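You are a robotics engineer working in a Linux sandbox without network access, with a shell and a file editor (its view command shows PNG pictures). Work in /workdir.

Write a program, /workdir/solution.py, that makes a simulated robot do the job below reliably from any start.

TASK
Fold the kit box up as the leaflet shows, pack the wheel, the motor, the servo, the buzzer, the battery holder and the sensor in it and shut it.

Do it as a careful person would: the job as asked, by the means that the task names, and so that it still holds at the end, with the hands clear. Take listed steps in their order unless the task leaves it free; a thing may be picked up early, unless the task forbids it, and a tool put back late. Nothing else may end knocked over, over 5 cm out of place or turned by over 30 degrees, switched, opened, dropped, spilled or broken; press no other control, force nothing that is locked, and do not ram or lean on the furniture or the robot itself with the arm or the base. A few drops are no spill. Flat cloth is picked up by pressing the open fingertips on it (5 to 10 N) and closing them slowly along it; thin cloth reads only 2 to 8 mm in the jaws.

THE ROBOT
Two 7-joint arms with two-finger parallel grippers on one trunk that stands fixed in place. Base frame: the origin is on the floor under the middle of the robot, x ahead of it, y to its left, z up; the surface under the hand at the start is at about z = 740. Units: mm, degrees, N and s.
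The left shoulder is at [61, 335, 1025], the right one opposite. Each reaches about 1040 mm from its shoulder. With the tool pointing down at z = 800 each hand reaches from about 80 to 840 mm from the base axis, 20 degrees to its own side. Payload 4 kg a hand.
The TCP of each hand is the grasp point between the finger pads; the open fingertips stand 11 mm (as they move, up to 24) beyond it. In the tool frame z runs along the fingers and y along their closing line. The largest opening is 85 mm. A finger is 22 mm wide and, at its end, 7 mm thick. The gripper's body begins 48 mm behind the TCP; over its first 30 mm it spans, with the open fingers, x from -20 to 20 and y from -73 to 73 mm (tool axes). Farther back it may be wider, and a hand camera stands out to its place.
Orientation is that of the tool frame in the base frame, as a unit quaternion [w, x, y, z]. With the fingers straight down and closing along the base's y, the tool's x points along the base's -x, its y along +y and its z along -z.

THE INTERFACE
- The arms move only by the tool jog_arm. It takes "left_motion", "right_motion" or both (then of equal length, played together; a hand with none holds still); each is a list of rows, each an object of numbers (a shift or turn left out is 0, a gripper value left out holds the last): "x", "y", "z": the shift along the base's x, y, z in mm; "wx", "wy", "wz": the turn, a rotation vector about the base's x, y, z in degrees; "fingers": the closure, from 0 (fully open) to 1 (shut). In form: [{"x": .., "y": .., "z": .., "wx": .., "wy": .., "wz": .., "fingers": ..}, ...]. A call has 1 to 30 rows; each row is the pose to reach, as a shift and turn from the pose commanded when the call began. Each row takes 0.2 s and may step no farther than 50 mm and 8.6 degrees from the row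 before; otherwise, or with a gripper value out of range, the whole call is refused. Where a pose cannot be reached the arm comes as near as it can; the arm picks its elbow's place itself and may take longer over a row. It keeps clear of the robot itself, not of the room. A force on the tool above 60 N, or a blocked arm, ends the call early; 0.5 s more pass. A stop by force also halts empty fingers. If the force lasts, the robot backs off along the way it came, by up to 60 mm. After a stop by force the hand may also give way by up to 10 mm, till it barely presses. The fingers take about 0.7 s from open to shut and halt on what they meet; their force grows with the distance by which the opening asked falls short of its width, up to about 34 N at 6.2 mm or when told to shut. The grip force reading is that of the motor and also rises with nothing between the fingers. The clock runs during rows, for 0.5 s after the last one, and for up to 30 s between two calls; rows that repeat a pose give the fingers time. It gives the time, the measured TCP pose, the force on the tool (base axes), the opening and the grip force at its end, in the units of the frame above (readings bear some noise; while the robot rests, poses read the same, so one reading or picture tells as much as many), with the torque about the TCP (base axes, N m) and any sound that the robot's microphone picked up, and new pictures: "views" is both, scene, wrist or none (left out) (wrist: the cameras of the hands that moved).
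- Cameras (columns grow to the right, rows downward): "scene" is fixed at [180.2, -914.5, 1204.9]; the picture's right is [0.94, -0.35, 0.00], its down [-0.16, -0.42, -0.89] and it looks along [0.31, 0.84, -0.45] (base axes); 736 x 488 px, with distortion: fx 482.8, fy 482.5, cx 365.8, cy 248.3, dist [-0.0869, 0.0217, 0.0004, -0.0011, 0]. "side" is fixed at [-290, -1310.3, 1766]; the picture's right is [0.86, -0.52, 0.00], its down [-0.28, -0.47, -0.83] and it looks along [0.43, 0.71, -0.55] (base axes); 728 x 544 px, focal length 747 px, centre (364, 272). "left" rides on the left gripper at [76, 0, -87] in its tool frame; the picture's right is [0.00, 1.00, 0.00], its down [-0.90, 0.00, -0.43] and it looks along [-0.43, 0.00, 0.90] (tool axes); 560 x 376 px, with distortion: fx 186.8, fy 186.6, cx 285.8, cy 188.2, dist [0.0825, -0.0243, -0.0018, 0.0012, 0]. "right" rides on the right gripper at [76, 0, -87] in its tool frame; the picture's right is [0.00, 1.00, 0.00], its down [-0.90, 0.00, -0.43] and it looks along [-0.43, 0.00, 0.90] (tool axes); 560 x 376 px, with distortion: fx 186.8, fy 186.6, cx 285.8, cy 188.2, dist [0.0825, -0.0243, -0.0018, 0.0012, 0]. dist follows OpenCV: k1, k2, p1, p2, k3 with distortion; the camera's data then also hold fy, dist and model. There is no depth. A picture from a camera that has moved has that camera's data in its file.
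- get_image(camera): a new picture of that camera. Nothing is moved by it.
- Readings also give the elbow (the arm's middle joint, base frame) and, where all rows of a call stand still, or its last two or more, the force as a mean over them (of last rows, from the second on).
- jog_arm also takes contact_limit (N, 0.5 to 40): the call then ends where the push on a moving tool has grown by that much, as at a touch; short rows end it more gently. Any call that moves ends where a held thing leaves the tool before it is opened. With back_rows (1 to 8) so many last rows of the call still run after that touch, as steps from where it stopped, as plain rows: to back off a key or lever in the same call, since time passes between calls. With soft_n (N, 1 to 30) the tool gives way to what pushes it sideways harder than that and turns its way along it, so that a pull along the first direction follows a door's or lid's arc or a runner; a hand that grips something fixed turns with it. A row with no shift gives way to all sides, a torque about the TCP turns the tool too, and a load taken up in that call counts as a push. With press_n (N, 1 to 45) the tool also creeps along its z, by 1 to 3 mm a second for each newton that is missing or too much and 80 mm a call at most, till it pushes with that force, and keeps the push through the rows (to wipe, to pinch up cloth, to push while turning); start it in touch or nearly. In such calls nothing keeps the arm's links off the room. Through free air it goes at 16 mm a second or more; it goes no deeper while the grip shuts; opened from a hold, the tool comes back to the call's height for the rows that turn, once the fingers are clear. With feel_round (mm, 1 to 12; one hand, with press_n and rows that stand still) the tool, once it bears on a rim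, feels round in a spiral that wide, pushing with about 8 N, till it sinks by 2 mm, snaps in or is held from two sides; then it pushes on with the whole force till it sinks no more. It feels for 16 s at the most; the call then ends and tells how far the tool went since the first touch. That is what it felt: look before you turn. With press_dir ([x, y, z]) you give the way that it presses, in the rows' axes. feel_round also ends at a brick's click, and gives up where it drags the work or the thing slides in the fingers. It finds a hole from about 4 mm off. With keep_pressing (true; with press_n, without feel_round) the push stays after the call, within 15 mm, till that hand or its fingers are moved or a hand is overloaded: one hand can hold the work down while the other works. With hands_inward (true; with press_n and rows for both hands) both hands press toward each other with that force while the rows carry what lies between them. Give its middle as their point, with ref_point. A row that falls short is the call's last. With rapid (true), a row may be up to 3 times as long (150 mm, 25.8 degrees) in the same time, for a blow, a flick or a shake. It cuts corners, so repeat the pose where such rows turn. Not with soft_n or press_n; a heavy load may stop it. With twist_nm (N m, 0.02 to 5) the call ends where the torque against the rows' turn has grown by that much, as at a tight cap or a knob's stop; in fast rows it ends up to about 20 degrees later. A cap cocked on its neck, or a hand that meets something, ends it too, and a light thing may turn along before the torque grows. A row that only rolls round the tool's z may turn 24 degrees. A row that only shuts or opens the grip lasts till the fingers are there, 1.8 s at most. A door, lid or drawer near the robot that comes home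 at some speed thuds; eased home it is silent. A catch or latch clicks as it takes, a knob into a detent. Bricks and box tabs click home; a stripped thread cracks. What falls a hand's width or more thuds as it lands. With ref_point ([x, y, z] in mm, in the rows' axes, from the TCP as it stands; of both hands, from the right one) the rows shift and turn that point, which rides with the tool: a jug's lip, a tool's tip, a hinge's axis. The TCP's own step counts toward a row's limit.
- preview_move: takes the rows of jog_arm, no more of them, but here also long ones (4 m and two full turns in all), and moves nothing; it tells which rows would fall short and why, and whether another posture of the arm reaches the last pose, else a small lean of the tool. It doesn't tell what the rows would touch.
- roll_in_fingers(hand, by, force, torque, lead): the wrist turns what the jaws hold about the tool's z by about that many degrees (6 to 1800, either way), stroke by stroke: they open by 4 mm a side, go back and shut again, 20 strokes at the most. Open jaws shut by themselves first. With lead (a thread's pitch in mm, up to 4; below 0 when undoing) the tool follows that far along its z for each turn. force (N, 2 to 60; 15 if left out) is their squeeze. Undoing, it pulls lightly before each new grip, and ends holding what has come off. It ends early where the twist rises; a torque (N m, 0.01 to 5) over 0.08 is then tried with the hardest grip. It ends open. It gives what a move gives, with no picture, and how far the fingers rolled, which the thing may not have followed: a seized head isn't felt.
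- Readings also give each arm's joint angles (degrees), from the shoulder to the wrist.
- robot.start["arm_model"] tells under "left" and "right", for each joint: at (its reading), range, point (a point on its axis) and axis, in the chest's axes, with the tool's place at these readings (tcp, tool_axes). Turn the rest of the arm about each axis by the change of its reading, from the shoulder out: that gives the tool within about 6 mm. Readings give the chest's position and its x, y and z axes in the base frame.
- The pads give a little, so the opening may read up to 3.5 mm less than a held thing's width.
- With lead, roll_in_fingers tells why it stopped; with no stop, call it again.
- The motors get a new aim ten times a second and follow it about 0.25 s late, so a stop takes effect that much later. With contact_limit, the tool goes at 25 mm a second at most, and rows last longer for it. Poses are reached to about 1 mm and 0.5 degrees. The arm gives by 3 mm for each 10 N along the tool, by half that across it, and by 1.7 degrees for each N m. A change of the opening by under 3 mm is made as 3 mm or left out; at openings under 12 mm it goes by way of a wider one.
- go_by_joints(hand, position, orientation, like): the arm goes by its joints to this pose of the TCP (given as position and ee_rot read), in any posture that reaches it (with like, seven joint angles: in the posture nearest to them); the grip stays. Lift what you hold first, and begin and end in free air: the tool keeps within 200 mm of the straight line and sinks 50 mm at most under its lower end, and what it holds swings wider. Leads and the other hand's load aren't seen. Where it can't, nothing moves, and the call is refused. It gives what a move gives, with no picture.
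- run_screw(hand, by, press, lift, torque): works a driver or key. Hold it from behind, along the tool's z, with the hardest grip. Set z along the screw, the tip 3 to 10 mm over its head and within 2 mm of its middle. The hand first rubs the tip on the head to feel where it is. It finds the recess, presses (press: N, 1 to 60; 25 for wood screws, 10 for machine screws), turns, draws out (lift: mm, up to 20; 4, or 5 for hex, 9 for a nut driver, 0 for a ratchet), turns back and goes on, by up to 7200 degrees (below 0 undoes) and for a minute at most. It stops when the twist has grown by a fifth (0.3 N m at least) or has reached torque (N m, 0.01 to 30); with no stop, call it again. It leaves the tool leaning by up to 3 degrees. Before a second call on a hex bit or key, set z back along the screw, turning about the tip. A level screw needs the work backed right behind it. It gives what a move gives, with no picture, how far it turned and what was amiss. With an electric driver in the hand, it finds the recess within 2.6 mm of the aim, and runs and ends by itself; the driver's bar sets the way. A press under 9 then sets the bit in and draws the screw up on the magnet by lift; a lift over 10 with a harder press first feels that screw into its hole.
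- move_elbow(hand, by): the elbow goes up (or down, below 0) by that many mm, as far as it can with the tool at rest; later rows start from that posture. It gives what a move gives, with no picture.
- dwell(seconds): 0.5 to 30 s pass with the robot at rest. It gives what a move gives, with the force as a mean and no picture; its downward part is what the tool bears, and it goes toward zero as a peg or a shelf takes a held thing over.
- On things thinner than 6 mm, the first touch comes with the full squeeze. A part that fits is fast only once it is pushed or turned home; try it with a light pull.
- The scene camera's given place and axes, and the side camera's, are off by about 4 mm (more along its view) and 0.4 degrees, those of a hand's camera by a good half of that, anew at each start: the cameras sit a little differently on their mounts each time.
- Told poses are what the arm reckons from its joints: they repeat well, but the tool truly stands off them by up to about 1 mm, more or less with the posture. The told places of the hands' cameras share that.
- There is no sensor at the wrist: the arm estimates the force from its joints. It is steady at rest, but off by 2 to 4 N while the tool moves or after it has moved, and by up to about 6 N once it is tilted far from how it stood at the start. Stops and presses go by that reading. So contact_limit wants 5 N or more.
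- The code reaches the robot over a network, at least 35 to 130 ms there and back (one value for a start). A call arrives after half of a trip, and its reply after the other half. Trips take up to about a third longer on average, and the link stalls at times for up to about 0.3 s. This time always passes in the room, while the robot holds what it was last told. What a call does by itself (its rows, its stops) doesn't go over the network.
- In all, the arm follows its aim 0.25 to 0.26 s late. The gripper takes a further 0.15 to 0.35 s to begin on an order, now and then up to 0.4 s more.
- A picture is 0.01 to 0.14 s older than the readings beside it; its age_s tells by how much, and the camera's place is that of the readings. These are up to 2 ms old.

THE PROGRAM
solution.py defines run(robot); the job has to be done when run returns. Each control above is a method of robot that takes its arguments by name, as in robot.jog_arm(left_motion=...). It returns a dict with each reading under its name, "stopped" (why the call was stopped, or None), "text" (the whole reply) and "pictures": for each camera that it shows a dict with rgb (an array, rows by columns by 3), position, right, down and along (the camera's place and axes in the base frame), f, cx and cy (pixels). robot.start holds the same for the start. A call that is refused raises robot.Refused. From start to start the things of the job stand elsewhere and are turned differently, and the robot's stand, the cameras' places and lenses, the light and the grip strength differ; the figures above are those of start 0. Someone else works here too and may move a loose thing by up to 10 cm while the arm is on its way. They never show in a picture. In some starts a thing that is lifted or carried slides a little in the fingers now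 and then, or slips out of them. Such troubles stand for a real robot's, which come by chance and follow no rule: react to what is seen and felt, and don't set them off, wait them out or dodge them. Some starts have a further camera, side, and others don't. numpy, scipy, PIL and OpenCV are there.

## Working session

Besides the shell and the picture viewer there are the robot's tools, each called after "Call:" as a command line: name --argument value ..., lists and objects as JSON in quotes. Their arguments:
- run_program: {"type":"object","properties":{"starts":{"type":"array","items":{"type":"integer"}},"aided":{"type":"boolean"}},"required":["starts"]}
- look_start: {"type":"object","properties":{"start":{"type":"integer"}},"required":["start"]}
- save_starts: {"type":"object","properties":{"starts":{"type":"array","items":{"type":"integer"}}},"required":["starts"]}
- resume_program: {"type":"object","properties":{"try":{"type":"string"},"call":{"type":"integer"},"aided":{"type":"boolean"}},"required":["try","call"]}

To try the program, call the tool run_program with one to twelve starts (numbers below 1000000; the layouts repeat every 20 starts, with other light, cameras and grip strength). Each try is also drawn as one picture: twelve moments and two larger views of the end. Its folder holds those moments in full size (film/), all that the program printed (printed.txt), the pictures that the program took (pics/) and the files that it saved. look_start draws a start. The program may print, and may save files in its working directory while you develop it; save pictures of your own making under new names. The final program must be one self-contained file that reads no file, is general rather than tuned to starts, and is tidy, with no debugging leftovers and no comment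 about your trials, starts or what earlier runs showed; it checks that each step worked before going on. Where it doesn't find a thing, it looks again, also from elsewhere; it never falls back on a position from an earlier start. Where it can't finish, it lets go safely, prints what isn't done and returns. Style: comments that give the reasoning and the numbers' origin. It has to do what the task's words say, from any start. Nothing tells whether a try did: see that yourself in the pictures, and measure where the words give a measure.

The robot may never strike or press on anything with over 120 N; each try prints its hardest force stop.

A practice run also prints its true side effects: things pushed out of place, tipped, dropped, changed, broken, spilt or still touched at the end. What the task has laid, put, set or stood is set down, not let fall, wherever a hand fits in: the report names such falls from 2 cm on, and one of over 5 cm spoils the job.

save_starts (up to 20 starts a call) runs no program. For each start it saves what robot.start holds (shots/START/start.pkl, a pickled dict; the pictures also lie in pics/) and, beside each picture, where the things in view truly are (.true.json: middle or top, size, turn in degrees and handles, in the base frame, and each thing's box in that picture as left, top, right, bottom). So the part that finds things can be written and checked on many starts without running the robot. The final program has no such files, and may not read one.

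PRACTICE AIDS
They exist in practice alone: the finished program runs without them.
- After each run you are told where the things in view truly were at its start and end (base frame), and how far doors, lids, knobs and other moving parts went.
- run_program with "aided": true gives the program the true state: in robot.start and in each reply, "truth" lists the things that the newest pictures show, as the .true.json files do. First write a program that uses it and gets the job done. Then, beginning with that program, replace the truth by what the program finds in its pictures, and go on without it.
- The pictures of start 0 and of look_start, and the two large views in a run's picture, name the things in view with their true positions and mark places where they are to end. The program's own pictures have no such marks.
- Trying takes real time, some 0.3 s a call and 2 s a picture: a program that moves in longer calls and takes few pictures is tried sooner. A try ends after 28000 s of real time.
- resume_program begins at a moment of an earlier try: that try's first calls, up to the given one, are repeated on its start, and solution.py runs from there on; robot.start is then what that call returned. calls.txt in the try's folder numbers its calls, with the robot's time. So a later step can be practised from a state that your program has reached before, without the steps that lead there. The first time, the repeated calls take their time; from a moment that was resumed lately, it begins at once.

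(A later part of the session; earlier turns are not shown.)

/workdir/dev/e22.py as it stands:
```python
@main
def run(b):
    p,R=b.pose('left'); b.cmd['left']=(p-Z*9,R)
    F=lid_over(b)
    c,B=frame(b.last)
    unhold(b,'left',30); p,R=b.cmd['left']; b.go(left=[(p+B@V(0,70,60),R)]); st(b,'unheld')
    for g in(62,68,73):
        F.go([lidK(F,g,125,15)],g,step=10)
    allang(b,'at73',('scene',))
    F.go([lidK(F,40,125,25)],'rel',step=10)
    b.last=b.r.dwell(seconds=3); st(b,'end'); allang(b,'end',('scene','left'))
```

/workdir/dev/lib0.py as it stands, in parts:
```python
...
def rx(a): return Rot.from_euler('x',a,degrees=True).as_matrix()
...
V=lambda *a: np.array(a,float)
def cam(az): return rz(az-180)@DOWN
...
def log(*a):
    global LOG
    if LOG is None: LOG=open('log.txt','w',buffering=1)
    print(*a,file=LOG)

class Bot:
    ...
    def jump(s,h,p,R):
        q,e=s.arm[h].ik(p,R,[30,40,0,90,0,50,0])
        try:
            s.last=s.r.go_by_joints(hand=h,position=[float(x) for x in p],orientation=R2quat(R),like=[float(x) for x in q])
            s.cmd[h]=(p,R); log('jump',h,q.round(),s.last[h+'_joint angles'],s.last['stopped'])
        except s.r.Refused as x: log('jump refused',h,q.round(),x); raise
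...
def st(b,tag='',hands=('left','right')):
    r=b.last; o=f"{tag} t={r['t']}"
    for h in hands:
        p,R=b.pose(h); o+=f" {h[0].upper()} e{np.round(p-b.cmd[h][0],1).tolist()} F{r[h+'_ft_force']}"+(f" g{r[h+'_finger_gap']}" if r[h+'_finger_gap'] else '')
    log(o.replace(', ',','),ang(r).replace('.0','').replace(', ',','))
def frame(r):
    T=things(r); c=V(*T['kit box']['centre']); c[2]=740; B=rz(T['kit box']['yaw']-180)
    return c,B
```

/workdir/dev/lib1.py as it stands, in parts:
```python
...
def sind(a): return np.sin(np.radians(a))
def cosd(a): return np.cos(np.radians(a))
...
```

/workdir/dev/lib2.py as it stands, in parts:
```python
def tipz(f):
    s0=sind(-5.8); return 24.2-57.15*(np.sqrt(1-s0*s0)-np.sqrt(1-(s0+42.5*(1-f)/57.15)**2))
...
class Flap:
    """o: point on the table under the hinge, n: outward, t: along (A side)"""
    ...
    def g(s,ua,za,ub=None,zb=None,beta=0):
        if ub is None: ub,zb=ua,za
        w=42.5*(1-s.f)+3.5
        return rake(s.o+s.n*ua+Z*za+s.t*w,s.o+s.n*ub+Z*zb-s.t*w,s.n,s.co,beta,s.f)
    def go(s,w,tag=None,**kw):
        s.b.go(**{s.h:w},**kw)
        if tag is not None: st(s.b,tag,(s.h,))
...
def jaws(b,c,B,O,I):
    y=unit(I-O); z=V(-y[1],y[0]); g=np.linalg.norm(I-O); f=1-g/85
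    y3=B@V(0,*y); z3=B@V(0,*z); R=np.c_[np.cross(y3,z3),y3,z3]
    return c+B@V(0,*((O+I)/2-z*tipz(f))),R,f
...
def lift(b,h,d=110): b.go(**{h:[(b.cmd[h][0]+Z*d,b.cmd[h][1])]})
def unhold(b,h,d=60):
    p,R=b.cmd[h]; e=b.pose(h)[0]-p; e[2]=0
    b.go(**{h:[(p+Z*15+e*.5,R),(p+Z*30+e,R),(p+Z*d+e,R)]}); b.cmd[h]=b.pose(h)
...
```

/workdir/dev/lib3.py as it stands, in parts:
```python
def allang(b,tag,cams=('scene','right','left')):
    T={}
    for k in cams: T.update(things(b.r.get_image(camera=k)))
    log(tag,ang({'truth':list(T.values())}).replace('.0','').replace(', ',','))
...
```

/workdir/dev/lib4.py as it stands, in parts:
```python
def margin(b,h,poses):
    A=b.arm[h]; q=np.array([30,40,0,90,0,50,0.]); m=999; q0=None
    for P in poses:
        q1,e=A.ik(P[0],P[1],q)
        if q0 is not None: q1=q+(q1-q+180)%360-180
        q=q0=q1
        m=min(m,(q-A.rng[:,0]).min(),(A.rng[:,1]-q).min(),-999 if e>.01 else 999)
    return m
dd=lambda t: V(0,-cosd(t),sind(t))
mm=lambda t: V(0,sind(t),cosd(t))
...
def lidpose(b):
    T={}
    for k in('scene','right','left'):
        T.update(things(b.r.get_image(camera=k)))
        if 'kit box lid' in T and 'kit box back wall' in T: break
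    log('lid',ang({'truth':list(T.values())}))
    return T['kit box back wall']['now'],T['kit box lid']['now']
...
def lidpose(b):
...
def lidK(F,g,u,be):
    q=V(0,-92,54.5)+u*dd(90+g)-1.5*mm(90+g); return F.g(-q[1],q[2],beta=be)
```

```bash
cd /workdir && ./lg 210; tail -9 runs/039_start4/calls.txt
```

```text
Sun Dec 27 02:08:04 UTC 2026
runs/039_start4
jump right [-28.  37.  -0.  85. -19.  69. 126.] [-29.7, 37.4, -3.1, 84.6, -17.0, 68.1, 124.8] None
('b',50) t=423.5 R e[0.3,0.1,-0.3] F[-1.2,1.1,-1.1] g85.1 LS=90 RS=90 FW=90 WT=94 IW=85 LID=15 LW=70 RW=71 FL=67 box[522,-133,741] 180
('b',95) t=427.6 R e[0.4,-0.1,-0.3] F[0.2,-0.5,-0.9] g85.1 LS=90 RS=90 LB=86 RB=86 FW=90 WT=94 IW=85 LID=15 box[522,-133,741] 180
('k',20) t=428.8 R e[0.2,-0.0,0.1] F[-0.8,1.2,0.7] g85.1 LS=90 RS=90 LB=86 RB=86 FW=90 WT=94 IW=85 LID=15 box[522,-133,741] 180
('k',32) t=430.0 R e[-0.4,-0.1,-0.4] F[1.0,2.1,0.0] g85.1 LS=90 RS=90 LB=86 RB=86 FW=90 WT=94 IW=85 LID=15 box[522,-133,741] 180
('k',45) t=431.1 R e[0.2,-0.4,-0.6] F[0.9,1.6,-1.5] g85.1 LS=90 RS=90 LB=86 RB=86 FW=90 WT=94 IW=85 LID=15 box[522,-133,741] 180
('k',55) t=432.2 R e[-0.1,-0.1,-0.3] F[1.0,1.3,0.4] g85.1 LS=90 RS=90 LB=86 RB=86 FW=90 WT=94 IW=85 LID=15 box[522,-133,741] 180
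unheld t=434.6 L e[-0.6,0.6,-0.2] F[-1.3,-0.5,-2.0] g85.1 R e[0.6,-0.6,-0.1] F[0.9,2.3,-1.7] g85.1 LS=90 RS=90 LB=86 RB=86 FW=90 WT=94 IW=85 BW=1 LID=17 box[519,-130,741] -180
62 t=435.7 R e[0.9,-0.5,-0.5] F[-0.8,2.2,1.4] g85.1 LS=90 RS=90 LB=86 RB=86 FW=90 WT=94 IW=85 BW=1 LID=17 box[519,-130,741] -180
68 t=436.8 R e[0.5,-0.4,-0.7] F[-0.1,1.0,0.9] g85.1 LS=90 RS=90 LB=86 RB=86 FW=90 WT=94 IW=85 BW=1 LID=17 box[519,-130,741] -180
73 t=437.8 R e[0.5,-0.5,-0.6] F[-1.1,0.0,-0.8] g85.1 LS=90 RS=90 LB=86 RB=86 FW=90 WT=94 IW=85 BW=1 LID=17 box[519,-130,741] -180
at73 LS=90 RS=90 LB=86 RB=86 FW=90 WT=94 IW=85 BW=1 box[519,-130,741] -180
rel t=439.9 R e[0.6,-0.2,0.3] F[-1.5,0.9,-2.0] g85.1 LS=90 RS=90 LB=86 RB=86 FW=90 WT=94 IW=85 BW=1 box[519,-130,741] -180
end t=443.4 L e[-0.3,0.5,-0.1] F[-1.2,-1.6,-2.2] g85.1 R e[0.7,-0.1,-0.3] F[-1.3,1.3,-2.4] g85.1 LS=90 RS=90 LB=86 RB=86 FW=90 WT=94 IW=85 BW=1 box[519,-130,741] -180
end LS=90 RS=90 LB=86 RB=86 FW=90 WT=94 IW=85 BW=1 box[519,-130,741] -180
191 434.6 s jog_arm
192 435.7 s jog_arm
193 436.8 s jog_arm
194 437.8 s jog_arm
195 437.8 s get_image
196 439.9 s jog_arm
197 443.4 s dwell
198 443.5 s get_image
199 443.6 s get_image
```

View /workdir/runs/039_start4/film.png

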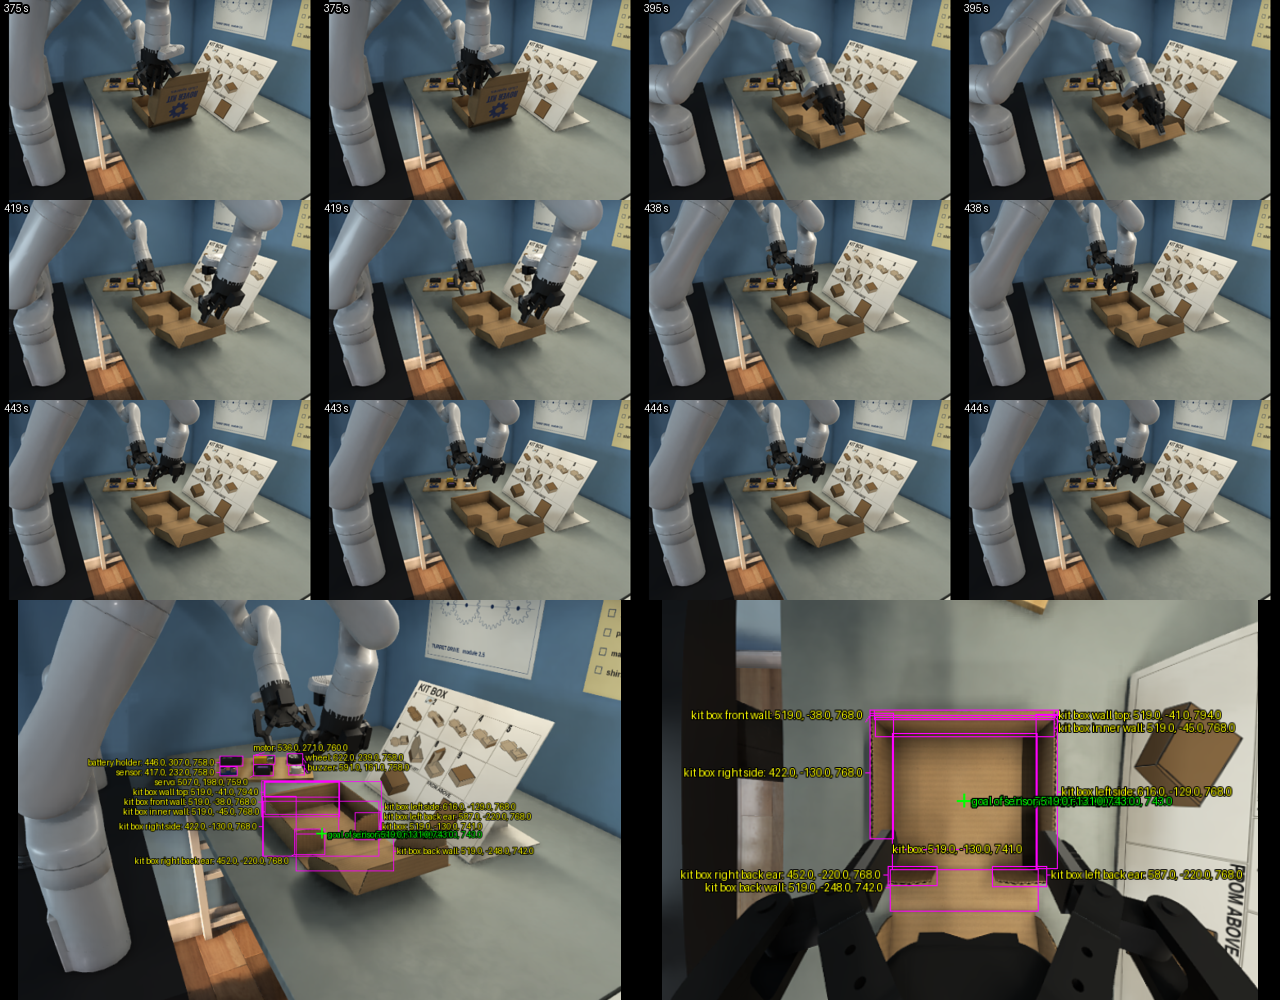

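```bash
cd /workdir && cat >> dev/lib4.py <<'EOF'
def lid_over(b,h='right',top=55):
    c,B=frame(b.last); F=Flap(b,h,c,-B[:,1],B[:,0],False)
    def G(t,be,m,p):
        e=V(92+223*cosd(t),1.5+223*sind(t)); q=e+m*V(-sind(be),-cosd(be))+p*V(-cosd(be),sind(be))
        return F.g(q[0],q[1],beta=be)
    lift(b,h,80); b.jump(h,*F.g(350,220,beta=20)[:2]); st(b,'jumped')
    F.go([F.g(350,220,beta=20),F.g(350,40,beta=25),G(15,25,18,0)],'low')
    for t,be,m,p in((25,25,18,0),(35,25,18,0),(50,20,20,0),(65,15,22,0),(80,10,22,0),(95,10,22,0)):
        F.go([G(t,be,m,p)],('b',t) if t in(50,95) else None,step=15)
    for w in [(20,150,20),(32,140,28),(45,130,28),(top,125,25)]: F.go([lidK(F,*w)],('k',w[0]),step=15)
    return F
EOF
./mk dev/lib0.py dev/lib1.py dev/lib2.py dev/lib3.py dev/lib4.py dev/e22.py
```

```text
(no output)
```

Call:
resume_program --try "runs/038_start4" --call 178 --aided true

```text
start 4: the program ran to its end; ended at 434 s after 12 calls; force stops 1, the hardest at 63 N; side effects: kit box lid is still touched; picture: runs/040_start4/film.png
truly, at the start (base frame, mm): kit box middle [517.0, -138.0, 741.0], turned 178.0 degrees; wheel middle [622.0, 239.0, 758.0], turned -112.0 degrees; kit box inside top [517.0, -140.0, 743.0], turned 178.0 degrees; motor middle [536.0, 271.0, 760.0], turned -20.0 degrees; servo middle [507.0, 198.0, 759.0], turned -25.0 degrees; buzzer middle [591.0, 161.0, 758.0], turned -27.0 degrees; battery holder middle [446.0, 307.0, 758.0], turned -24.0 degrees; sensor middle [417.0, 232.0, 758.0], turned -19.0 degrees; goods board middle [513.0, 237.0, 744.0], turned -112.0 degrees; kit box right side middle [394.0, -134.0, 741.0], turned to 0.0 degrees (shut 90.0, open 0.0); kit box right front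 ear middle [398.0, -17.0, 741.0], turned to -0.0 degrees (shut 90.0, open 0.0); kit box front wall middle [521.0, -20.0, 741.0], turned to -0.0 degrees (shut 90.0, open 0.0); kit box wall top middle [522.0, 10.0, 741.0], turned to -0.0 degrees (shut 90.0, open 0.0); kit box inner wall middle [523.0, 40.0, 741.0], turned to -0.0 degrees (shut 90.0, open 0.0); kit box right back ear middle [391.0, -252.0, 741.0], turned to 0.0 degrees (shut 90.0, open 0.0); kit box back wall middle [514.0, -256.0, 741.0], turned to -0.0 degrees (shut 90.0, open 0.0)
truly, at the end (base frame, mm): kit box middle [526.0, -107.0, 741.0], turned 179.0 degrees; wheel middle [622.0, 239.0, 758.0], turned -112.0 degrees; kit box inside top [526.0, -109.0, 743.0], turned 179.0 degrees; motor middle [536.0, 271.0, 760.0], turned -20.0 degrees; servo middle [507.0, 198.0, 759.0], turned -25.0 degrees; buzzer middle [591.0, 161.0, 758.0], turned -27.0 degrees; battery holder middle [446.0, 307.0, 758.0], turned -24.0 degrees; sensor middle [417.0, 232.0, 758.0], turned -19.0 degrees; kit box wall top middle [527.0, -18.0, 795.0], turned to 90.4 degrees (shut 90.0, open 0.0); kit box inner wall middle [527.0, -22.0, 768.0], turned to 88.8 degrees (shut 90.0, open 0.0); kit box front wall middle [527.0, -15.0, 768.0], turned to 89.5 degrees (shut 90.0, open 0.0); kit box lid middle [526.0, -179.0, 863.0], turned to 58.0 degrees (shut 90.0, open 0.0); kit box lid flap middle [526.0, -114.0, 935.0], turned to 66.5 degrees (shut 90.0, open 0.0); kit box left lid wing middle [630.0, -163.0, 857.0], turned to 56.1 degrees (shut 90.0, open 0.0); kit box right lid wing middle [423.0, -162.0, 857.0], turned to 56.8 degrees (shut 90.0, open 0.0); kit box right side middle [430.0, -106.0, 768.0], turned to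 89.3 degrees (shut 90.0, open 0.0)
truly, parts that move: kit box right side turns from 90 (shut) to 0 (open) degrees: 0 at the start, 0 to 89.8 on the way, 89.3 at the end; kit box right front ear turns from 90 (shut) to 0 (open) degrees: -0 at the start, -0 to -0 on the way, -0 at the end; kit box front wall turns from 90 (shut) to 0 (open) degrees: -0 at the start, -0 to 90.1 on the way, 89.5 at the end; kit box wall top turns from 90 (shut) to 0 (open) degrees: -0 at the start, -0 to 94.5 on the way, 90.4 at the end; kit box inner wall turns from 90 (shut) to 0 (open) degrees: -0 at the start, -0 to 88.8 on the way, 88.8 at the end; kit box right back ear turns from 90 (shut) to 0 (open) degrees: 0 at the start, 0 to 86 on the way, 86 at the end; kit box back wall turns from 90 (shut) to 0 (open) degrees: -0 at the start, -0 to -0 on the way, -0 at the end; kit box lid flap turns from 90 (shut) to 0 (open) degrees: 66.8 at the start, 66.5 to 66.8 on the way, 66.5 at the end
```

```bash
cd /workdir && ./lg 210; tail -9 runs/040_start4/calls.txt
```

```text
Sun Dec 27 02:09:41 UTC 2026
runs/040_start4
jump right [-31.  35.  -0.  75. -17.  80. 125.] [-31.1, 35.4, -0.7, 75.3, -16.9, 80.2, 125.0] None
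jumped t=420.1 L e[0.0,0.0,9.0] F[-1.4,-0.5,28.8] g86.0 R e[0.0,-0.4,-0.4] F[0.0,1.7,-1.2] g42.8 LS=90 RS=90 LB=86 RB=86 FW=90 WT=94 IW=85 FL=67 box[522,-133,741] 180
low t=422.9 R e[-0.7,-0.3,-0.5] F[-1.3,0.1,-0.7] g85.1 LS=90 RS=90 FW=90 WT=94 IW=85 LID=25 RW=71 FL=67 box[522,-133,741] 180
('b',50) t=426.6 R e[0.0,-0.5,0.2] F[-2.9,0.8,-1.1] g85.1 RS=90 FW=90 WT=94 IW=85 LID=31 LW=70 RW=71 FL=67 box[522,-133,741] 180
('b',95) t=430.7 R e[0.0,0.1,-0.8] F[-2.3,1.8,-1.6] g85.1 RS=90 FW=90 WT=94 IW=85 LID=45 LW=70 RW=71 FL=67 box[522,-133,742] 180
('k',20) t=431.6 R e[0.6,-0.5,-0.2] F[1.2,-0.8,-1.0] g85.1 RS=90 FW=90 WT=94 IW=85 LID=49 LW=70 RW=71 FL=67 box[522,-133,742] 180
('k',32) t=432.8 R e[0.8,-7.9,9.7] F[-5.9,-12.7,18.0] g85.7 RS=90 FW=90 WT=94 IW=85 LID=54 LW=69 RW=69 FL=67 box[522,-133,742] 180 tilt1
  NOTE stops so far : 1, the hardest at 63 N
  STOP stopped in row 3 (right hand): the force on the tool passed its limit at 63 N (the reading
ABORT stopped
182 424.0 s jog_arm
183 425.2 s jog_arm
184 426.6 s jog_arm
185 427.9 s jog_arm
186 429.3 s jog_arm
187 430.7 s jog_arm
188 431.6 s jog_arm
189 432.8 s jog_arm
190 434.2 s jog_arm
```

View /workdir/runs/040_start4/film.png

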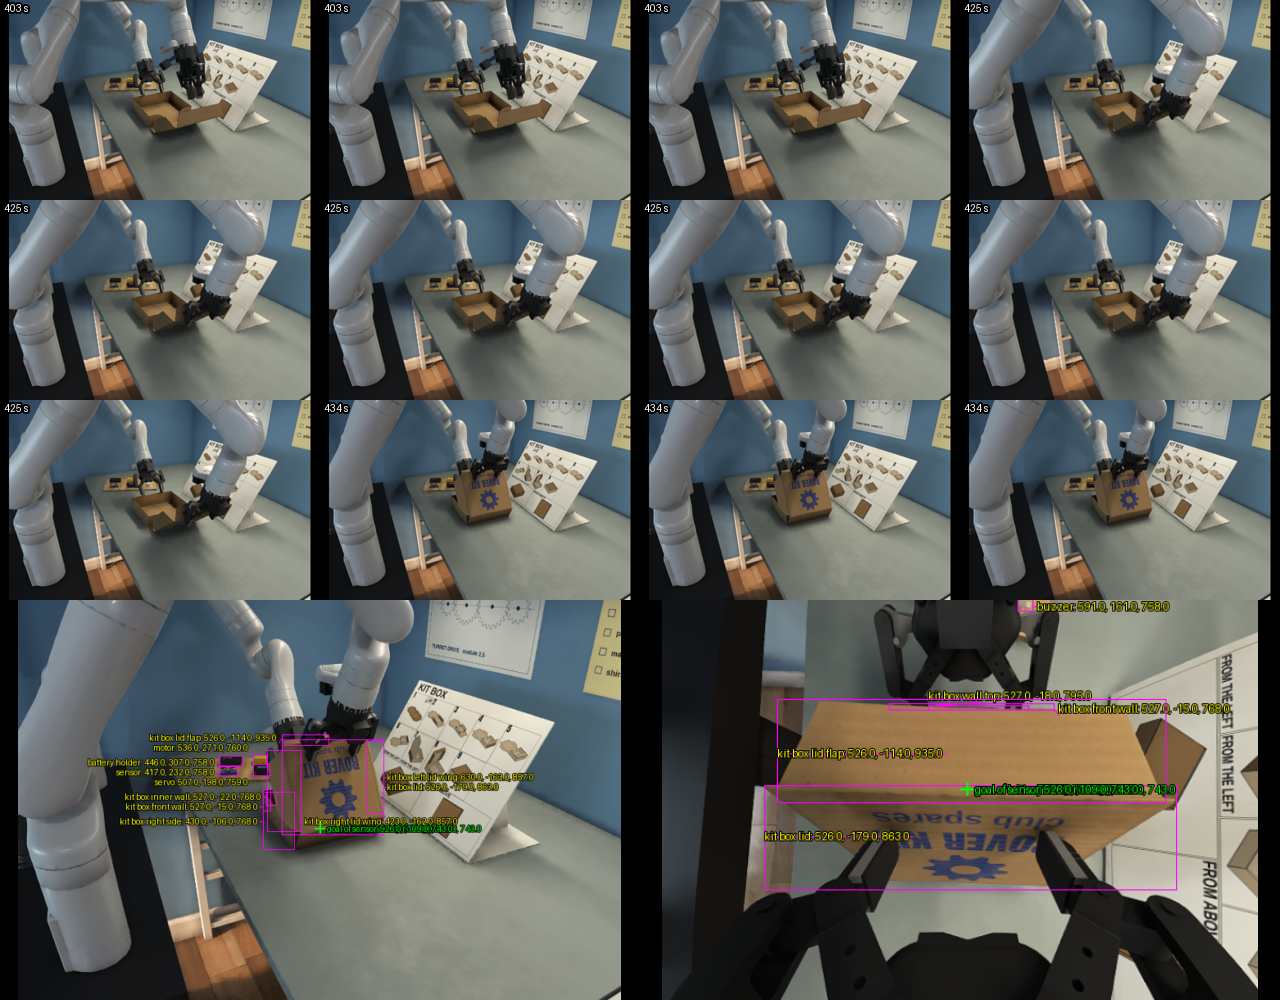

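```bash
cd /workdir && cat >> dev/lib4.py <<'EOF'
def wing_pinch(b,s,be,ga,peak=160,h='right',jump=True):
    c,B=frame(b.last); la=be+ga; o=V(s*92,-92,1.5)+53*dd(be); ep=s*X; eq=mm(la); eu=dd(la)
    def G(p,q,clear,k,u=131):
        sg=np.interp(p,[-35,26],[28,10]); z=-(cosd(sg)*eu+sind(sg)*ep); x=cosd(sg)*ep-sind(sg)*eu
        g=q+1.5+clear; f=1-g/85
        return c+B@(o+p*ep+(q-g/2)*eq+u*eu+11*x-z*tipz(f)),B@np.c_[k*x,np.cross(z,k*x),z],f
    A=lambda a,k,cl=0: G(36*cosd(a)+1.5*sind(a),36*sind(a)-1.5*cosd(a),cl,k)
    M={k:round(margin(b,h,[G(28,28,12,k,200),G(28,28,12,k),A(peak,k),G(28,40,12,k,220)])) for k in(1,-1)}; k=max(M,key=M.get); log('pinch',s,M)
    if jump: b.jump(h,*G(28,28,12,k,210)[:2])
    b.go(**{h:[G(28,28,12,k,210),G(28,28,12,k)]})
    for w in (G(5,28,10,k),G(-8,28,2,k),A(128,k),A(145,k),A(peak,k)):
        b.go(**{h:[w]},step=10); st(b,'p',(h,))
    b.go(**{h:[b.cmd[h]]*20}); st(b,'dwell',(h,))
    b.go(**{h:[A(128,k),G(-5,32,5,k),G(22,32,12,k),G(22,32,12,k,220)]},step=20); st(b,'free',(h,))
def flap_pre(b,be,ga,h='right'):
    c,B=frame(b.last); R_=(h,)
    def G(be,ga,a,f,out=0):
        la=be+ga
        return c+B@(V(0,-92,1.5)+53*dd(be)+173*dd(la)+(42+out)*dd(la+a)),B@rx(90-la-a)@cam(180),f
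    b.jump(h,*G(be,ga,0,0,45)[:2])
    b.go(right=[G(be,ga,0,0,45),G(be,ga,0,0,-5)]); b.go(right=[G(be,ga,0,1)]); st(b,'grip',R_)
    for w in((35,28,30),(22,26,70),(10,22,106)):
        b.go(right=[G(*w,1)],astep=6,step=20); st(b,w,R_)
    b.go(right=[b.cmd[h]]*18); st(b,'dwell',R_)
    b.go(right=[G(25,26,80,1),G(44,28,60,1)],astep=5,step=20); st(b,'back',R_)
    b.go(right=[b.cmd[h]]*10)
    b.go(right=[G(30,28,60,1)]); b.go(right=[G(30,28,60,.4)]); b.go(right=[G(30,28,60,.4,50)]); st(b,'free',R_)
def flap_pinch(b,peak=165,h='right'):
    c,B=frame(b.last); R_=(h,)
    def J(be,ga,tau,ell,g,back=0):
        la=be+ga; O=V(0,-92,1.5)+53*dd(be)+(173-ell)*dd(la)-(1.5+back)*mm(la)
        z=-dd(la-tau); y=mm(la-tau); f=1-g/85
        return c+B@(O+y*g/2-z*tipz(f)),B@np.c_[np.cross(y,z),y,z],f
    def A(a,tau,be=52,ga=38):
        g=(42*sind(a)+10*sind(tau)+3)/cosd(tau); return J(be,ga,tau,-42*cosd(a)+10*cosd(tau)+g*sind(tau),g)
    log('margin',margin(b,h,[J(30,28,0,-60,85,25),J(30,28,5,35,85,25),J(52,38,48,40,85),A(165,0)]))
    b.jump(h,*J(30,28,0,-60,85,25)[:2])
    b.go(right=[J(30,28,0,-60,85,25),J(30,28,5,35,85,25)]); st(b,'around',R_)
    b.go(right=[J(40,32,25,38,85),J(52,38,48,42,85)],step=15); st(b,'up',R_)
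    for a,tau in((60,48),(75,44),(90,38),(110,28),(130,16),(150,6),(peak,0)):
        b.go(right=[A(a,tau)],step=8); st(b,a,R_)
    b.go(right=[b.cmd[h]]*20); st(b,'dwell',R_)
    b.go(right=[A(140,5),A(115,10),J(52,38,10,30,75),J(42,30,5,30,85,10),J(42,30,5,-50,85,10)],step=20); st(b,'free',R_)
EOF
cat > dev/e23.py <<'EOF'
@main
def run(b):
    wing_pinch(b,-1,44,28)
    wing_pinch(b,1,44,28)
    flap_pre(b,44,28)
    lidpose(b)
    flap_pinch(b)
    lidpose(b)
EOF
./mk dev/lib0.py dev/lib1.py dev/lib2.py dev/lib3.py dev/lib4.py dev/e23.py
```

```text
(no output)
```

Call:
resume_program --try "runs/037_start4" --call 165 --aided true

```text
start 4: the program ran to its end; ended at 476 s after 42 calls; force stops 0; side effects: kit box roll is still touched; picture: runs/041_start4/film.png
truly, at the start (base frame, mm): kit box middle [517.0, -138.0, 741.0], turned 178.0 degrees; wheel middle [622.0, 239.0, 758.0], turned -112.0 degrees; kit box inside top [517.0, -140.0, 743.0], turned 178.0 degrees; motor middle [536.0, 271.0, 760.0], turned -20.0 degrees; servo middle [507.0, 198.0, 759.0], turned -25.0 degrees; buzzer middle [591.0, 161.0, 758.0], turned -27.0 degrees; battery holder middle [446.0, 307.0, 758.0], turned -24.0 degrees; sensor middle [417.0, 232.0, 758.0], turned -19.0 degrees; goods board middle [513.0, 237.0, 744.0], turned -112.0 degrees; kit box right side middle [394.0, -134.0, 741.0], turned to 0.0 degrees (shut 90.0, open 0.0); kit box right front ear middle [398.0, -17.0, 741.0], turned to -0.0 degrees (shut 90.0, open 0.0); kit box front wall middle [521.0, -20.0, 741.0], turned to -0.0 degrees (shut 90.0, open 0.0); kit box wall top middle [522.0, 10.0, 741.0], turned to -0.0 degrees (shut 90.0, open 0.0); kit box inner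 wall middle [523.0, 40.0, 741.0], turned to -0.0 degrees (shut 90.0, open 0.0); kit box right back ear middle [391.0, -252.0, 741.0], turned to 0.0 degrees (shut 90.0, open 0.0); kit box back wall middle [514.0, -256.0, 741.0], turned to -0.0 degrees (shut 90.0, open 0.0)
truly, at the end (base frame, mm): kit box middle [523.0, -134.0, 741.0], turned 180.0 degrees; wheel middle [622.0, 239.0, 758.0], turned -112.0 degrees; kit box inside top [523.0, -136.0, 743.0], turned 180.0 degrees; motor middle [536.0, 271.0, 760.0], turned -20.0 degrees; servo middle [507.0, 198.0, 759.0], turned -25.0 degrees; buzzer middle [591.0, 161.0, 758.0], turned -27.0 degrees; battery holder middle [446.0, 307.0, 758.0], turned -24.0 degrees; sensor middle [417.0, 232.0, 758.0], turned -19.0 degrees; kit box wall top middle [524.0, -46.0, 794.0], turned to 95.0 degrees (shut 90.0, open 0.0); kit box inner wall middle [524.0, -49.0, 768.0], turned to 84.2 degrees (shut 90.0, open 0.0); kit box front wall middle [524.0, -42.0, 768.0], turned to 89.5 degrees (shut 90.0, open 0.0); kit box right front ear middle [456.0, -45.0, 768.0], turned to 89.6 degrees (shut 90.0, open 0.0); kit box right side middle [426.0, -133.0, 768.0], turned to 89.8 degrees (shut 90.0, open 0.0); kit box left side middle [620.0, -135.0, 768.0], turned to 89.8 degrees (shut 90.0, open 0.0); kit box right back ear middle [455.0, -224.0, 768.0], turned to 86.0 degrees (shut 90.0, open 0.0); kit box left back ear middle [590.0, -225.0, 768.0], turned to 86.4 degrees (shut 90.0, open 0.0)
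truly, parts that move: kit box right side turns from 90 (shut) to 0 (open) degrees: 0 at the start, 0 to 89.8 on the way, 89.8 at the end; kit box right front ear turns from 90 (shut) to 0 (open) degrees: -0 at the start, -0 to 89.6 on the way, 89.6 at the end; kit box front wall turns from 90 (shut) to 0 (open) degrees: -0 at the start, -0 to 90.4 on the way, 89.5 at the end; kit box wall top turns from 90 (shut) to 0 (open) degrees: -0 at the start, -0 to 95 on the way, 95 at the end; kit box inner wall turns from 90 (shut) to 0 (open) degrees: -0 at the start, -0 to 85.1 on the way, 84.2 at the end; kit box right back ear turns from 90 (shut) to 0 (open) degrees: 0 at the start, 0 to 86.5 on the way, 86 at the end; kit box back wall turns from 90 (shut) to 0 (open) degrees: -0 at the start, -0 to 5.4 on the way, 5.4 at the end; kit box lid flap turns from 90 (shut) to 0 (open) degrees: -9.1 at the start, -9.1 to 121 on the way, 63.5 at the end
```

```bash
cd /workdir && ./lg 210 | sed 's/LS=90 //;s/RS=90 //;s/FW=90 //;s/WT=94 //;s/IW=85 //;s/.B=86 //g'; tail -3 runs/041_start4/calls.txt
```

```text
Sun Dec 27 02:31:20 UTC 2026
runs/041_start4
pinch -1 {1: 9, -1: 9}
jump right [ -19.    2.   -0.  118.  -24.   58. -151.] [-5.1, 2.0, 14.0, 117.7, -24.1, 58.9, -149.9] None
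p t=384.4 R e[-0.4,-0.5,0.1] F[-2.8,1.3,-2.7] g38.9 LID=27 RW=83 FL=-9 box[522,-133,742] 180
p t=385.4 R e[-0.5,-0.2,-0.9] F[-4.4,0.1,-1.0] g32.0 LID=28 RW=105 FL=-9 box[522,-133,742] 180
p t=387.1 R e[-0.6,-0.5,-0.3] F[-3.3,0.7,-0.9] g32.0 LID=28 RW=123 FL=-9 box[523,-133,741] -180
p t=388.5 R e[-0.1,-1.3,0.2] F[-2.3,1.5,-2.4] g18.4 LID=28 RW=148 FL=-9 box[524,-133,741] -179
p t=389.8 R e[-0.8,-0.7,-0.2] F[-3.7,1.9,-0.2] g16.4 LID=29 RW=155 FL=-9 box[524,-133,741] -179
dwell t=394.4 R e[-0.5,-0.2,0.0] F[-2.9,1.8,-0.9] g16.4 LID=29 RW=155 FL=-9 box[524,-133,741] -179
free t=396.9 R e[0.1,-0.6,-0.1] F[0.1,1.7,-2.9] g45.5 RW=90 FL=-9 box[523,-134,741] 180
pinch 1 {1: 4, -1: 1}
jump right [ -8.  55.   0.  31. -17. 107.   7.] [-8.8, 55.0, -1.7, 31.0, -15.7, 106.1, 6.2] None
p t=408.9 R e[0.6,0.2,0.2] F[1.1,-0.1,0.4] g38.9 WT=95 LID=28 LW=81 FL=-9 box[523,-134,741] 180
p t=410.4 R e[0.9,-0.7,0.2] F[3.4,1.5,0.5] g31.7 WT=95 LID=28 LW=104 FL=-9 box[523,-134,741] 180
p t=411.3 R e[0.4,-0.6,0.4] F[1.9,0.4,0.2] g31.7 LB=87 WT=95 IW=84 LID=28 LW=121 FL=-9 box[521,-134,742] 179
p t=412.8 R e[1.4,-0.8,0.6] F[3.6,0.4,-0.2] g24.5 WT=95 IW=84 LID=28 LW=136 FL=-9 box[521,-135,741] 179
p t=414.1 R e[0.9,-1.1,0.3] F[2.7,0.6,-1.2] g17.3 WT=95 IW=84 LID=28 LW=151 FL=-9 box[520,-135,741] 179
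dwell t=418.7 R e[0.7,-1.2,0.3] F[2.1,0.5,-1.2] g17.3 WT=95 IW=84 LID=28 LW=151 FL=-9 box[520,-135,741] 179
free t=421.1 R e[-0.1,-0.3,-0.8] F[-1.6,1.6,-1.8] g45.2 WT=95 IW=84 LW=88 FL=-9 box[523,-134,741] 180
jump right [ -14.   25.   -0.   82.  -18.   79. -162.] [-12.4, 24.3, 1.9, 82.0, -18.7, 78.7, -161.3] None
grip t=433.3 R e[-0.3,-0.6,-0.3] F[-0.9,0.8,-1.3] g3.2 WT=95 IW=84 LID=29 LW=88 RW=90 box[523,-134,742] 180
(35,28,30) t=434.7 R e[-0.2,0.2,-0.1] F[-3.5,3.0,-0.6] g3.2 WT=95 IW=84 LID=30 LW=88 RW=90 FL=28 box[523,-134,741] 180
(22,26,70) t=436.3 R e[-0.3,0.1,0.1] F[-3.4,2.8,-1.8] g3.2 WT=95 IW=84 LID=28 LW=88 RW=90 FL=69 box[523,-134,741] 180
(10,22,106) t=437.7 R e[0.0,-0.0,-0.3] F[-3.9,1.9,-1.0] g2.9 WT=95 IW=84 LID=23 LW=88 RW=90 FL=105 box[523,-134,742] 180
dwell t=441.9 R e[0.5,0.1,0.2] F[-2.4,1.7,-1.0] g2.9 WT=95 IW=84 LID=23 LW=88 RW=90 FL=105 box[523,-134,742] 180
back t=444.1 R e[-0.1,0.8,-0.4] F[2.0,-0.7,-2.1] g3.2 WT=95 IW=84 LID=35 LW=88 RW=90 FL=59 box[523,-134,742] 179 tilt1
free t=450.4 R e[-0.3,-0.1,0.5] F[-1.3,2.9,-3.5] g51.1 WT=95 IW=84 LID=26 LW=88 RW=90 FL=60 box[523,-134,741] 180
lid 22.2 25.3 WT=95 IW=84 LID=26 LW=88 RW=90 FL=60 box[523.0, -134.0, 741.0] 180.0
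margin -14.215802898482394
jump right [ -26.   33.   -0.   82.  -29.   81. -146.] [-24.4, 33.0, 2.0, 81.8, -29.5, 82.1, -145.2] None
around t=457.0 R e[0.2,-0.8,0.8] F[-0.1,-1.0,1.7] g85.1 WT=95 IW=84 LID=42 LW=88 RW=90 FL=121 box[523,-134,741] 180
up t=459.4 R e[-0.5,-0.3,-0.3] F[0.3,-0.2,-0.7] g85.1 WT=95 IW=84 LID=24 LW=88 box[523,-134,741] 180
60 t=460.4 R e[-0.2,-0.8,-0.2] F[0.7,-1.5,-1.9] g70.4 WT=95 IW=84 LID=24 LW=88 box[523,-134,741] 180
75 t=461.4 R e[0.2,-0.5,-0.3] F[-1.1,1.5,1.4] g70.4 WT=95 IW=84 LID=24 LW=88 box[523,-134,741] 180
90 t=462.6 R e[0.0,-0.4,-0.2] F[-0.9,1.2,-0.4] g65.2 WT=95 IW=84 LID=24 LW=88 box[523,-134,741] 180
110 t=464.1 R e[0.9,-0.2,0.4] F[-0.3,1.4,-1.3] g53.3 WT=95 IW=84 LID=24 LW=88 box[523,-134,741] 180
130 t=465.6 R e[0.4,-0.6,-0.3] F[-0.5,2.8,-0.8] g39.2 WT=95 IW=84 LID=24 LW=88 box[523,-134,741] 180
150 t=467.1 R e[0.0,-0.4,-0.3] F[-1.3,2.1,-0.2] g25.2 WT=95 IW=84 LID=24 LW=88 box[523,-134,741] 180
165 t=468.4 R e[0.1,-0.2,-0.1] F[-1.4,0.3,-0.8] g14.4 WT=95 IW=84 LID=24 LW=88 box[523,-134,741] 180
dwell t=473.0 R e[0.1,-0.1,-0.1] F[-1.3,0.3,-0.9] g14.4 WT=95 IW=84 LID=24 LW=88 box[523,-134,741] 180
free t=475.8 R e[0.2,-0.5,-0.2] F[-0.7,0.9,-2.2] g85.1 WT=95 IW=84 BW=5 FL=64 box[523,-134,741] 180
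lid 5.4 24.2 WT=95 IW=84 BW=5 FL=64 box[523.0, -134.0, 741.0] 180.0
205 468.4 s jog_arm
206 473.0 s jog_arm
207 475.8 s jog_arm
```

```bash
cd /workdir && cat >> dev/lib4.py <<'EOF'
def close_lid(b):
    c,B=frame(b.last)
    def pose(P,de,g,corner):
        y=-mm(de); z=-dd(de); f=1-g/85
        return c+B@(P+y*(g/2+corner[0])-z*(tipz(f)-corner[1])),B@np.c_[np.cross(y,z),y,z],f
    def edge(t,de,m,off=0): return pose(V(0,-92,1.5)+220*dd(t)-off*mm(de),de,0,(13,m))
    def on(be,ga,u): return V(0,-92,1.5)+53*dd(be)+u*dd(be+ga)-1.5*mm(be+ga)
    def push(be,ga,u,de,g=0):
        ps=be+ga-de; k=max(((0,0),(7,0),(13,6)),key=lambda k:k[0]*cosd(ps)-k[1]*sind(ps))
        return pose(on(be,ga,u),de,g,k)
    def strad(ga,u=60): return jaws(b,c,B,on(90,ga,u)[1:],V(-94.5,44))
    def tuck(y,z,tilt=45):
        R=B@rx(-tilt)@cam(90); return c+B@V(0,y,z)-R@V(-11,0,11.1),R,0
    def R_(w,tag,**k): b.go(right=w,**k); st(b,tag,('right',))
    lift(b,'right',40); b.jump('right',*pose(V(0,-360,200),60,0,(13,0))[:2])
    R_([pose(V(0,-360,200),60,0,(13,0)),pose(V(0,-360,30),60,0,(13,0)),edge(10,60,15)],'low')
    R_([edge(t,de,18) for t,de in((25,60),(40,60),(55,60),(70,58),(85,55))],'up',step=20)
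    R_([push(60,38,120,52),push(62,36,45,50)],'down',step=20)
    for w in((75,32,45,52),(90,30,45,58),(90,42,50,62),(90,52,55,66,40),(90,62,60,68,80)): R_([push(*w)],w,step=10)
    R_([strad(66)],'strad',step=10)
    p,R=b.pose('left'); b.cmd['left']=(p-Z*9,R); unhold(b,'left',30); st(b,'unheld')
    b.go(left=[tuck(115,95)])
    R_([strad(72.5)],72.5); allang(b,'at',('scene','left'))
    b.go(left=[tuck(100,88),tuck(79.5,76)],step=6); st(b,'tuck')
    b.go(left=[tuck(80,74)],right=[strad(81)],step=3); st(b,'in')
    b.go(left=[tuck(115,95)]); st(b,'back')
    R_([strad(90,66)],90,step=3); allang(b,'shut',('scene','left'))
    R=B@rx(-25)@cam(90); T=lambda z:(c+B@V(0,72,z)-R@V(11,0,11.1),R,0)
    b.go(left=[T(100),T(66)])
    for z in(58,54,50): b.go(left=[T(z)]*4); st(b,('press',z))
    b.go(left=[T(120)]); st(b,'off')
    p,R,f=strad(90,66); b.go(right=[(p+B@V(0,-6,0),R,f),(p+B@V(0,-30,80),R,f)])
    b.last=b.r.dwell(seconds=8); allang(b,'end')
EOF
cat > dev/e24.py <<'EOF'
@main
def run(b): close_lid(b)
EOF
./mk dev/lib0.py dev/lib1.py dev/lib2.py dev/lib3.py dev/lib4.py dev/e24.py
```

```text
(no output)
```

Call:
resume_program --try "runs/041_start4" --call 207 --aided true

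```text
start 4: the program ran to its end; ended at 531 s after 32 calls; force stops 0; side effects: kit box flap is still touched; picture: runs/042_start4/film.png
truly, at the start (base frame, mm): kit box middle [517.0, -138.0, 741.0], turned 178.0 degrees; wheel middle [622.0, 239.0, 758.0], turned -112.0 degrees; kit box inside top [517.0, -140.0, 743.0], turned 178.0 degrees; motor middle [536.0, 271.0, 760.0], turned -20.0 degrees; servo middle [507.0, 198.0, 759.0], turned -25.0 degrees; buzzer middle [591.0, 161.0, 758.0], turned -27.0 degrees; battery holder middle [446.0, 307.0, 758.0], turned -24.0 degrees; sensor middle [417.0, 232.0, 758.0], turned -19.0 degrees; goods board middle [513.0, 237.0, 744.0], turned -112.0 degrees; kit box right side middle [394.0, -134.0, 741.0], turned to 0.0 degrees (shut 90.0, open 0.0); kit box right front ear middle [398.0, -17.0, 741.0], turned to -0.0 degrees (shut 90.0, open 0.0); kit box front wall middle [521.0, -20.0, 741.0], turned to -0.0 degrees (shut 90.0, open 0.0); kit box wall top middle [522.0, 10.0, 741.0], turned to -0.0 degrees (shut 90.0, open 0.0); kit box inner wall middle [523.0, 40.0, 741.0], turned to -0.0 degrees (shut 90.0, open 0.0); kit box right back ear middle [391.0, -252.0, 741.0], turned to 0.0 degrees (shut 90.0, open 0.0); kit box back wall middle [514.0, -256.0, 741.0], turned to -0.0 degrees (shut 90.0, open 0.0)
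truly, at the end (base frame, mm): kit box middle [522.0, -142.0, 742.0], turned 180.0 degrees; wheel middle [622.0, 239.0, 758.0], turned -112.0 degrees; kit box inside top [522.0, -143.0, 743.0], turned 180.0 degrees; motor middle [536.0, 271.0, 760.0], turned -20.0 degrees; servo middle [507.0, 198.0, 759.0], turned -25.0 degrees; buzzer middle [591.0, 161.0, 758.0], turned -27.0 degrees; battery holder middle [446.0, 307.0, 758.0], turned -24.0 degrees; sensor middle [417.0, 232.0, 758.0], turned -19.0 degrees; kit box lid flap middle [523.0, -90.0, 879.0], turned to 94.2 degrees (shut 90.0, open 0.0); kit box lid middle [522.0, -171.0, 846.0], turned to 60.7 degrees (shut 90.0, open 0.0); kit box wall top middle [523.0, -53.0, 794.0], turned to 94.9 degrees (shut 90.0, open 0.0); kit box inner wall middle [523.0, -57.0, 768.0], turned to 84.3 degrees (shut 90.0, open 0.0); kit box front wall middle [523.0, -50.0, 768.0], turned to 89.5 degrees (shut 90.0, open 0.0); kit box back wall middle [522.0, -237.0, 768.0], turned to 82.5 degrees (shut 90.0, open 0.0); kit box left lid wing middle [615.0, -156.0, 831.0], turned to 88.0 degrees (shut 90.0, open 0.0); kit box right lid wing middle [430.0, -155.0, 831.0], turned to 88.9 degrees (shut 90.0, open 0.0)
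truly, parts that move: kit box right side turns from 90 (shut) to 0 (open) degrees: 0 at the start, 0 to 89.8 on the way, 89.8 at the end; kit box right front ear turns from 90 (shut) to 0 (open) degrees: -0 at the start, -0 to -0 on the way, -0 at the end; kit box front wall turns from 90 (shut) to 0 (open) degrees: -0 at the start, -0 to 90.4 on the way, 89.5 at the end; kit box wall top turns from 90 (shut) to 0 (open) degrees: -0 at the start, -0 to 95 on the way, 94.9 at the end; kit box inner wall turns from 90 (shut) to 0 (open) degrees: -0 at the start, -0 to 85.1 on the way, 84.3 at the end; kit box right back ear turns from 90 (shut) to 0 (open) degrees: 0 at the start, 0 to 90 on the way, 89.6 at the end; kit box back wall turns from 90 (shut) to 0 (open) degrees: -0 at the start, -0 to 90.5 on the way, 82.5 at the end; kit box lid flap turns from 90 (shut) to 0 (open) degrees: -9.1 at the start, -9.1 to 144.2 on the way, 94.2 at the end
```

```bash
cd /workdir && ./lg 230 | sed 's/LS=90 //;s/RS=90 //;s/FW=90 //;s/WT=9[45] //;s/IW=8[45] //;s/.B=86 //g'; tail -3 runs/042_start4/calls.txt
```

```text
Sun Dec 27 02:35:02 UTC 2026
runs/042_start4
jump right [-37.  42.  -0.  69. -24.  88.  41.] [-37.0, 42.5, -0.9, 68.7, -23.0, 88.0, 40.7] None
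low t=490.3 R e[-0.1,-0.1,-0.8] F[-2.3,0.6,-1.1] LID=24 LW=88 RW=90 FL=64 box[523,-134,741] 179
up t=493.9 R e[0.1,-0.5,0.0] F[-0.4,1.0,-1.8] LID=41 LW=88 RW=90 FL=63 box[523,-134,742] 179
down t=495.8 R e[0.5,-0.9,-0.2] F[0.8,0.7,0.4] LB=88 RB=88 BW=56 LID=44 LW=88 RW=90 box[523,-134,741] 179
(75,32,45,52) t=497.0 R e[0.2,-0.5,0.3] F[1.1,-0.5,-0.7] LB=88 RB=88 BW=67 LID=44 LW=88 RW=90 box[523,-134,742] 179
(90,30,45,58) t=498.1 R e[0.1,-0.8,0.1] F[-0.6,-0.2,-0.2] LB=89 RB=89 BW=81 LID=44 LW=88 RW=90 box[523,-134,742] 179
(90,42,50,62) t=499.1 R e[0.3,-0.8,0.3] F[0.3,-0.6,0.1] LB=90 RB=90 BW=87 LID=44 LW=88 RW=90 box[523,-134,742] 179
(90,52,55,66,40) t=500.1 R e[0.1,-0.6,0.2] F[-1.0,1.4,0.9] g39.6 LB=90 RB=90 BW=90 LID=49 LW=88 FL=63 box[523,-134,742] 179
(90,62,60,68,80) t=501.3 R e[-0.2,-0.3,-0.1] F[-0.9,-1.0,0.5] g79.9 LB=90 RB=90 BW=90 LID=60 RW=90 FL=63 box[523,-134,741] 179
strad t=502.3 R e[0.6,-1.1,1.7] F[-1.0,-3.3,2.9] g70.0 LB=90 RB=90 BW=90 LID=60 LW=88 FL=63 box[523,-134,741] 179
unheld t=503.5 L e[0.0,0.0,0.0] F[1.6,1.1,-2.6] g85.1 R e[0.8,-1.1,2.2] F[-1.2,-2.3,3.2] g69.7 LB=90 RB=90 BW=90 LID=58 LW=88 FL=60 box[522,-129,741] -179
72.5 t=505.9 R e[0.5,-0.6,0.1] F[-0.3,2.0,1.7] g66.1 LB=90 RB=90 BW=90 LID=68 LW=88 FL=57 box[522,-124,741] -179
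at LB=90 RB=90 BW=90 LID=68 LW=88 FL=57 box[522,-124,741] -179
tuck t=508.1 L e[0.0,-0.5,0.0] F[1.2,1.9,-0.8] g85.1 R e[0.8,-1.8,1.3] F[-1.1,-0.7,3.4] g66.4 LB=90 RB=90 BW=89 LID=67 LW=88 FL=106 box[522,-124,741] -179
in t=509.7 L e[0.6,0.3,0.3] F[1.2,1.9,-2.7] g85.1 R e[1.0,1.6,6.0] F[-2.9,2.0,10.0] g70.4 LB=89 RB=89 BW=85 LID=72 LW=88 FL=100 box[522,-124,742] -179
back t=510.7 L e[-0.3,-0.0,0.7] F[0.4,1.0,-2.4] g85.1 R e[1.7,0.5,4.1] F[-0.8,1.3,6.0] g69.1 LB=89 RB=89 BW=86 LID=74 LW=88 FL=42 box[523,-125,741] -180
90 t=512.4 R e[2.3,1.1,3.6] F[-1.2,1.0,5.1] g75.6 LB=89 RB=89 BW=86 LID=74 LW=88 FL=42 box[523,-125,741] -180
shut LB=89 RB=89 BW=86 LID=74 LW=88 FL=42 box[523,-125,741] -180
('press',58) t=515.9 L e[0.1,0.6,0.6] F[0.3,3.5,-1.2] g85.1 R e[1.7,-1.2,0.7] F[-0.6,-1.9,1.7] g75.2 LB=89 RB=89 BW=86 LID=74 LW=88 FL=130 box[523,-130,741] 180
('press',54) t=517.2 L e[0.0,0.5,0.5] F[0.9,3.8,-0.5] g85.1 R e[1.4,-1.5,0.8] F[-0.1,-1.6,2.0] g74.9 LB=89 RB=89 BW=86 LID=74 LW=88 FL=129 box[523,-132,741] 180
('press',50) t=519.1 L e[-0.1,0.7,0.3] F[-0.5,4.4,-0.8] g85.1 R e[0.9,-1.5,0.4] F[-0.3,-2.7,1.6] g74.9 LB=89 RB=89 BW=86 LID=76 LW=88 FL=127 box[522,-133,741] 180
off t=520.7 L e[-0.4,2.8,-4.4] F[-0.4,5.0,-7.2] g84.4 R e[2.3,-2.1,7.5] F[-3.3,-4.8,14.2] g77.2 LB=90 RB=90 BW=90 LID=60 LW=88 FL=144 box[523,-131,741] 180
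end LB=89 BW=82 LID=61 LW=88 RW=89 FL=94 box[522,-142,742] 180
237 530.7 s get_image
238 530.8 s get_image
239 530.9 s get_image
```

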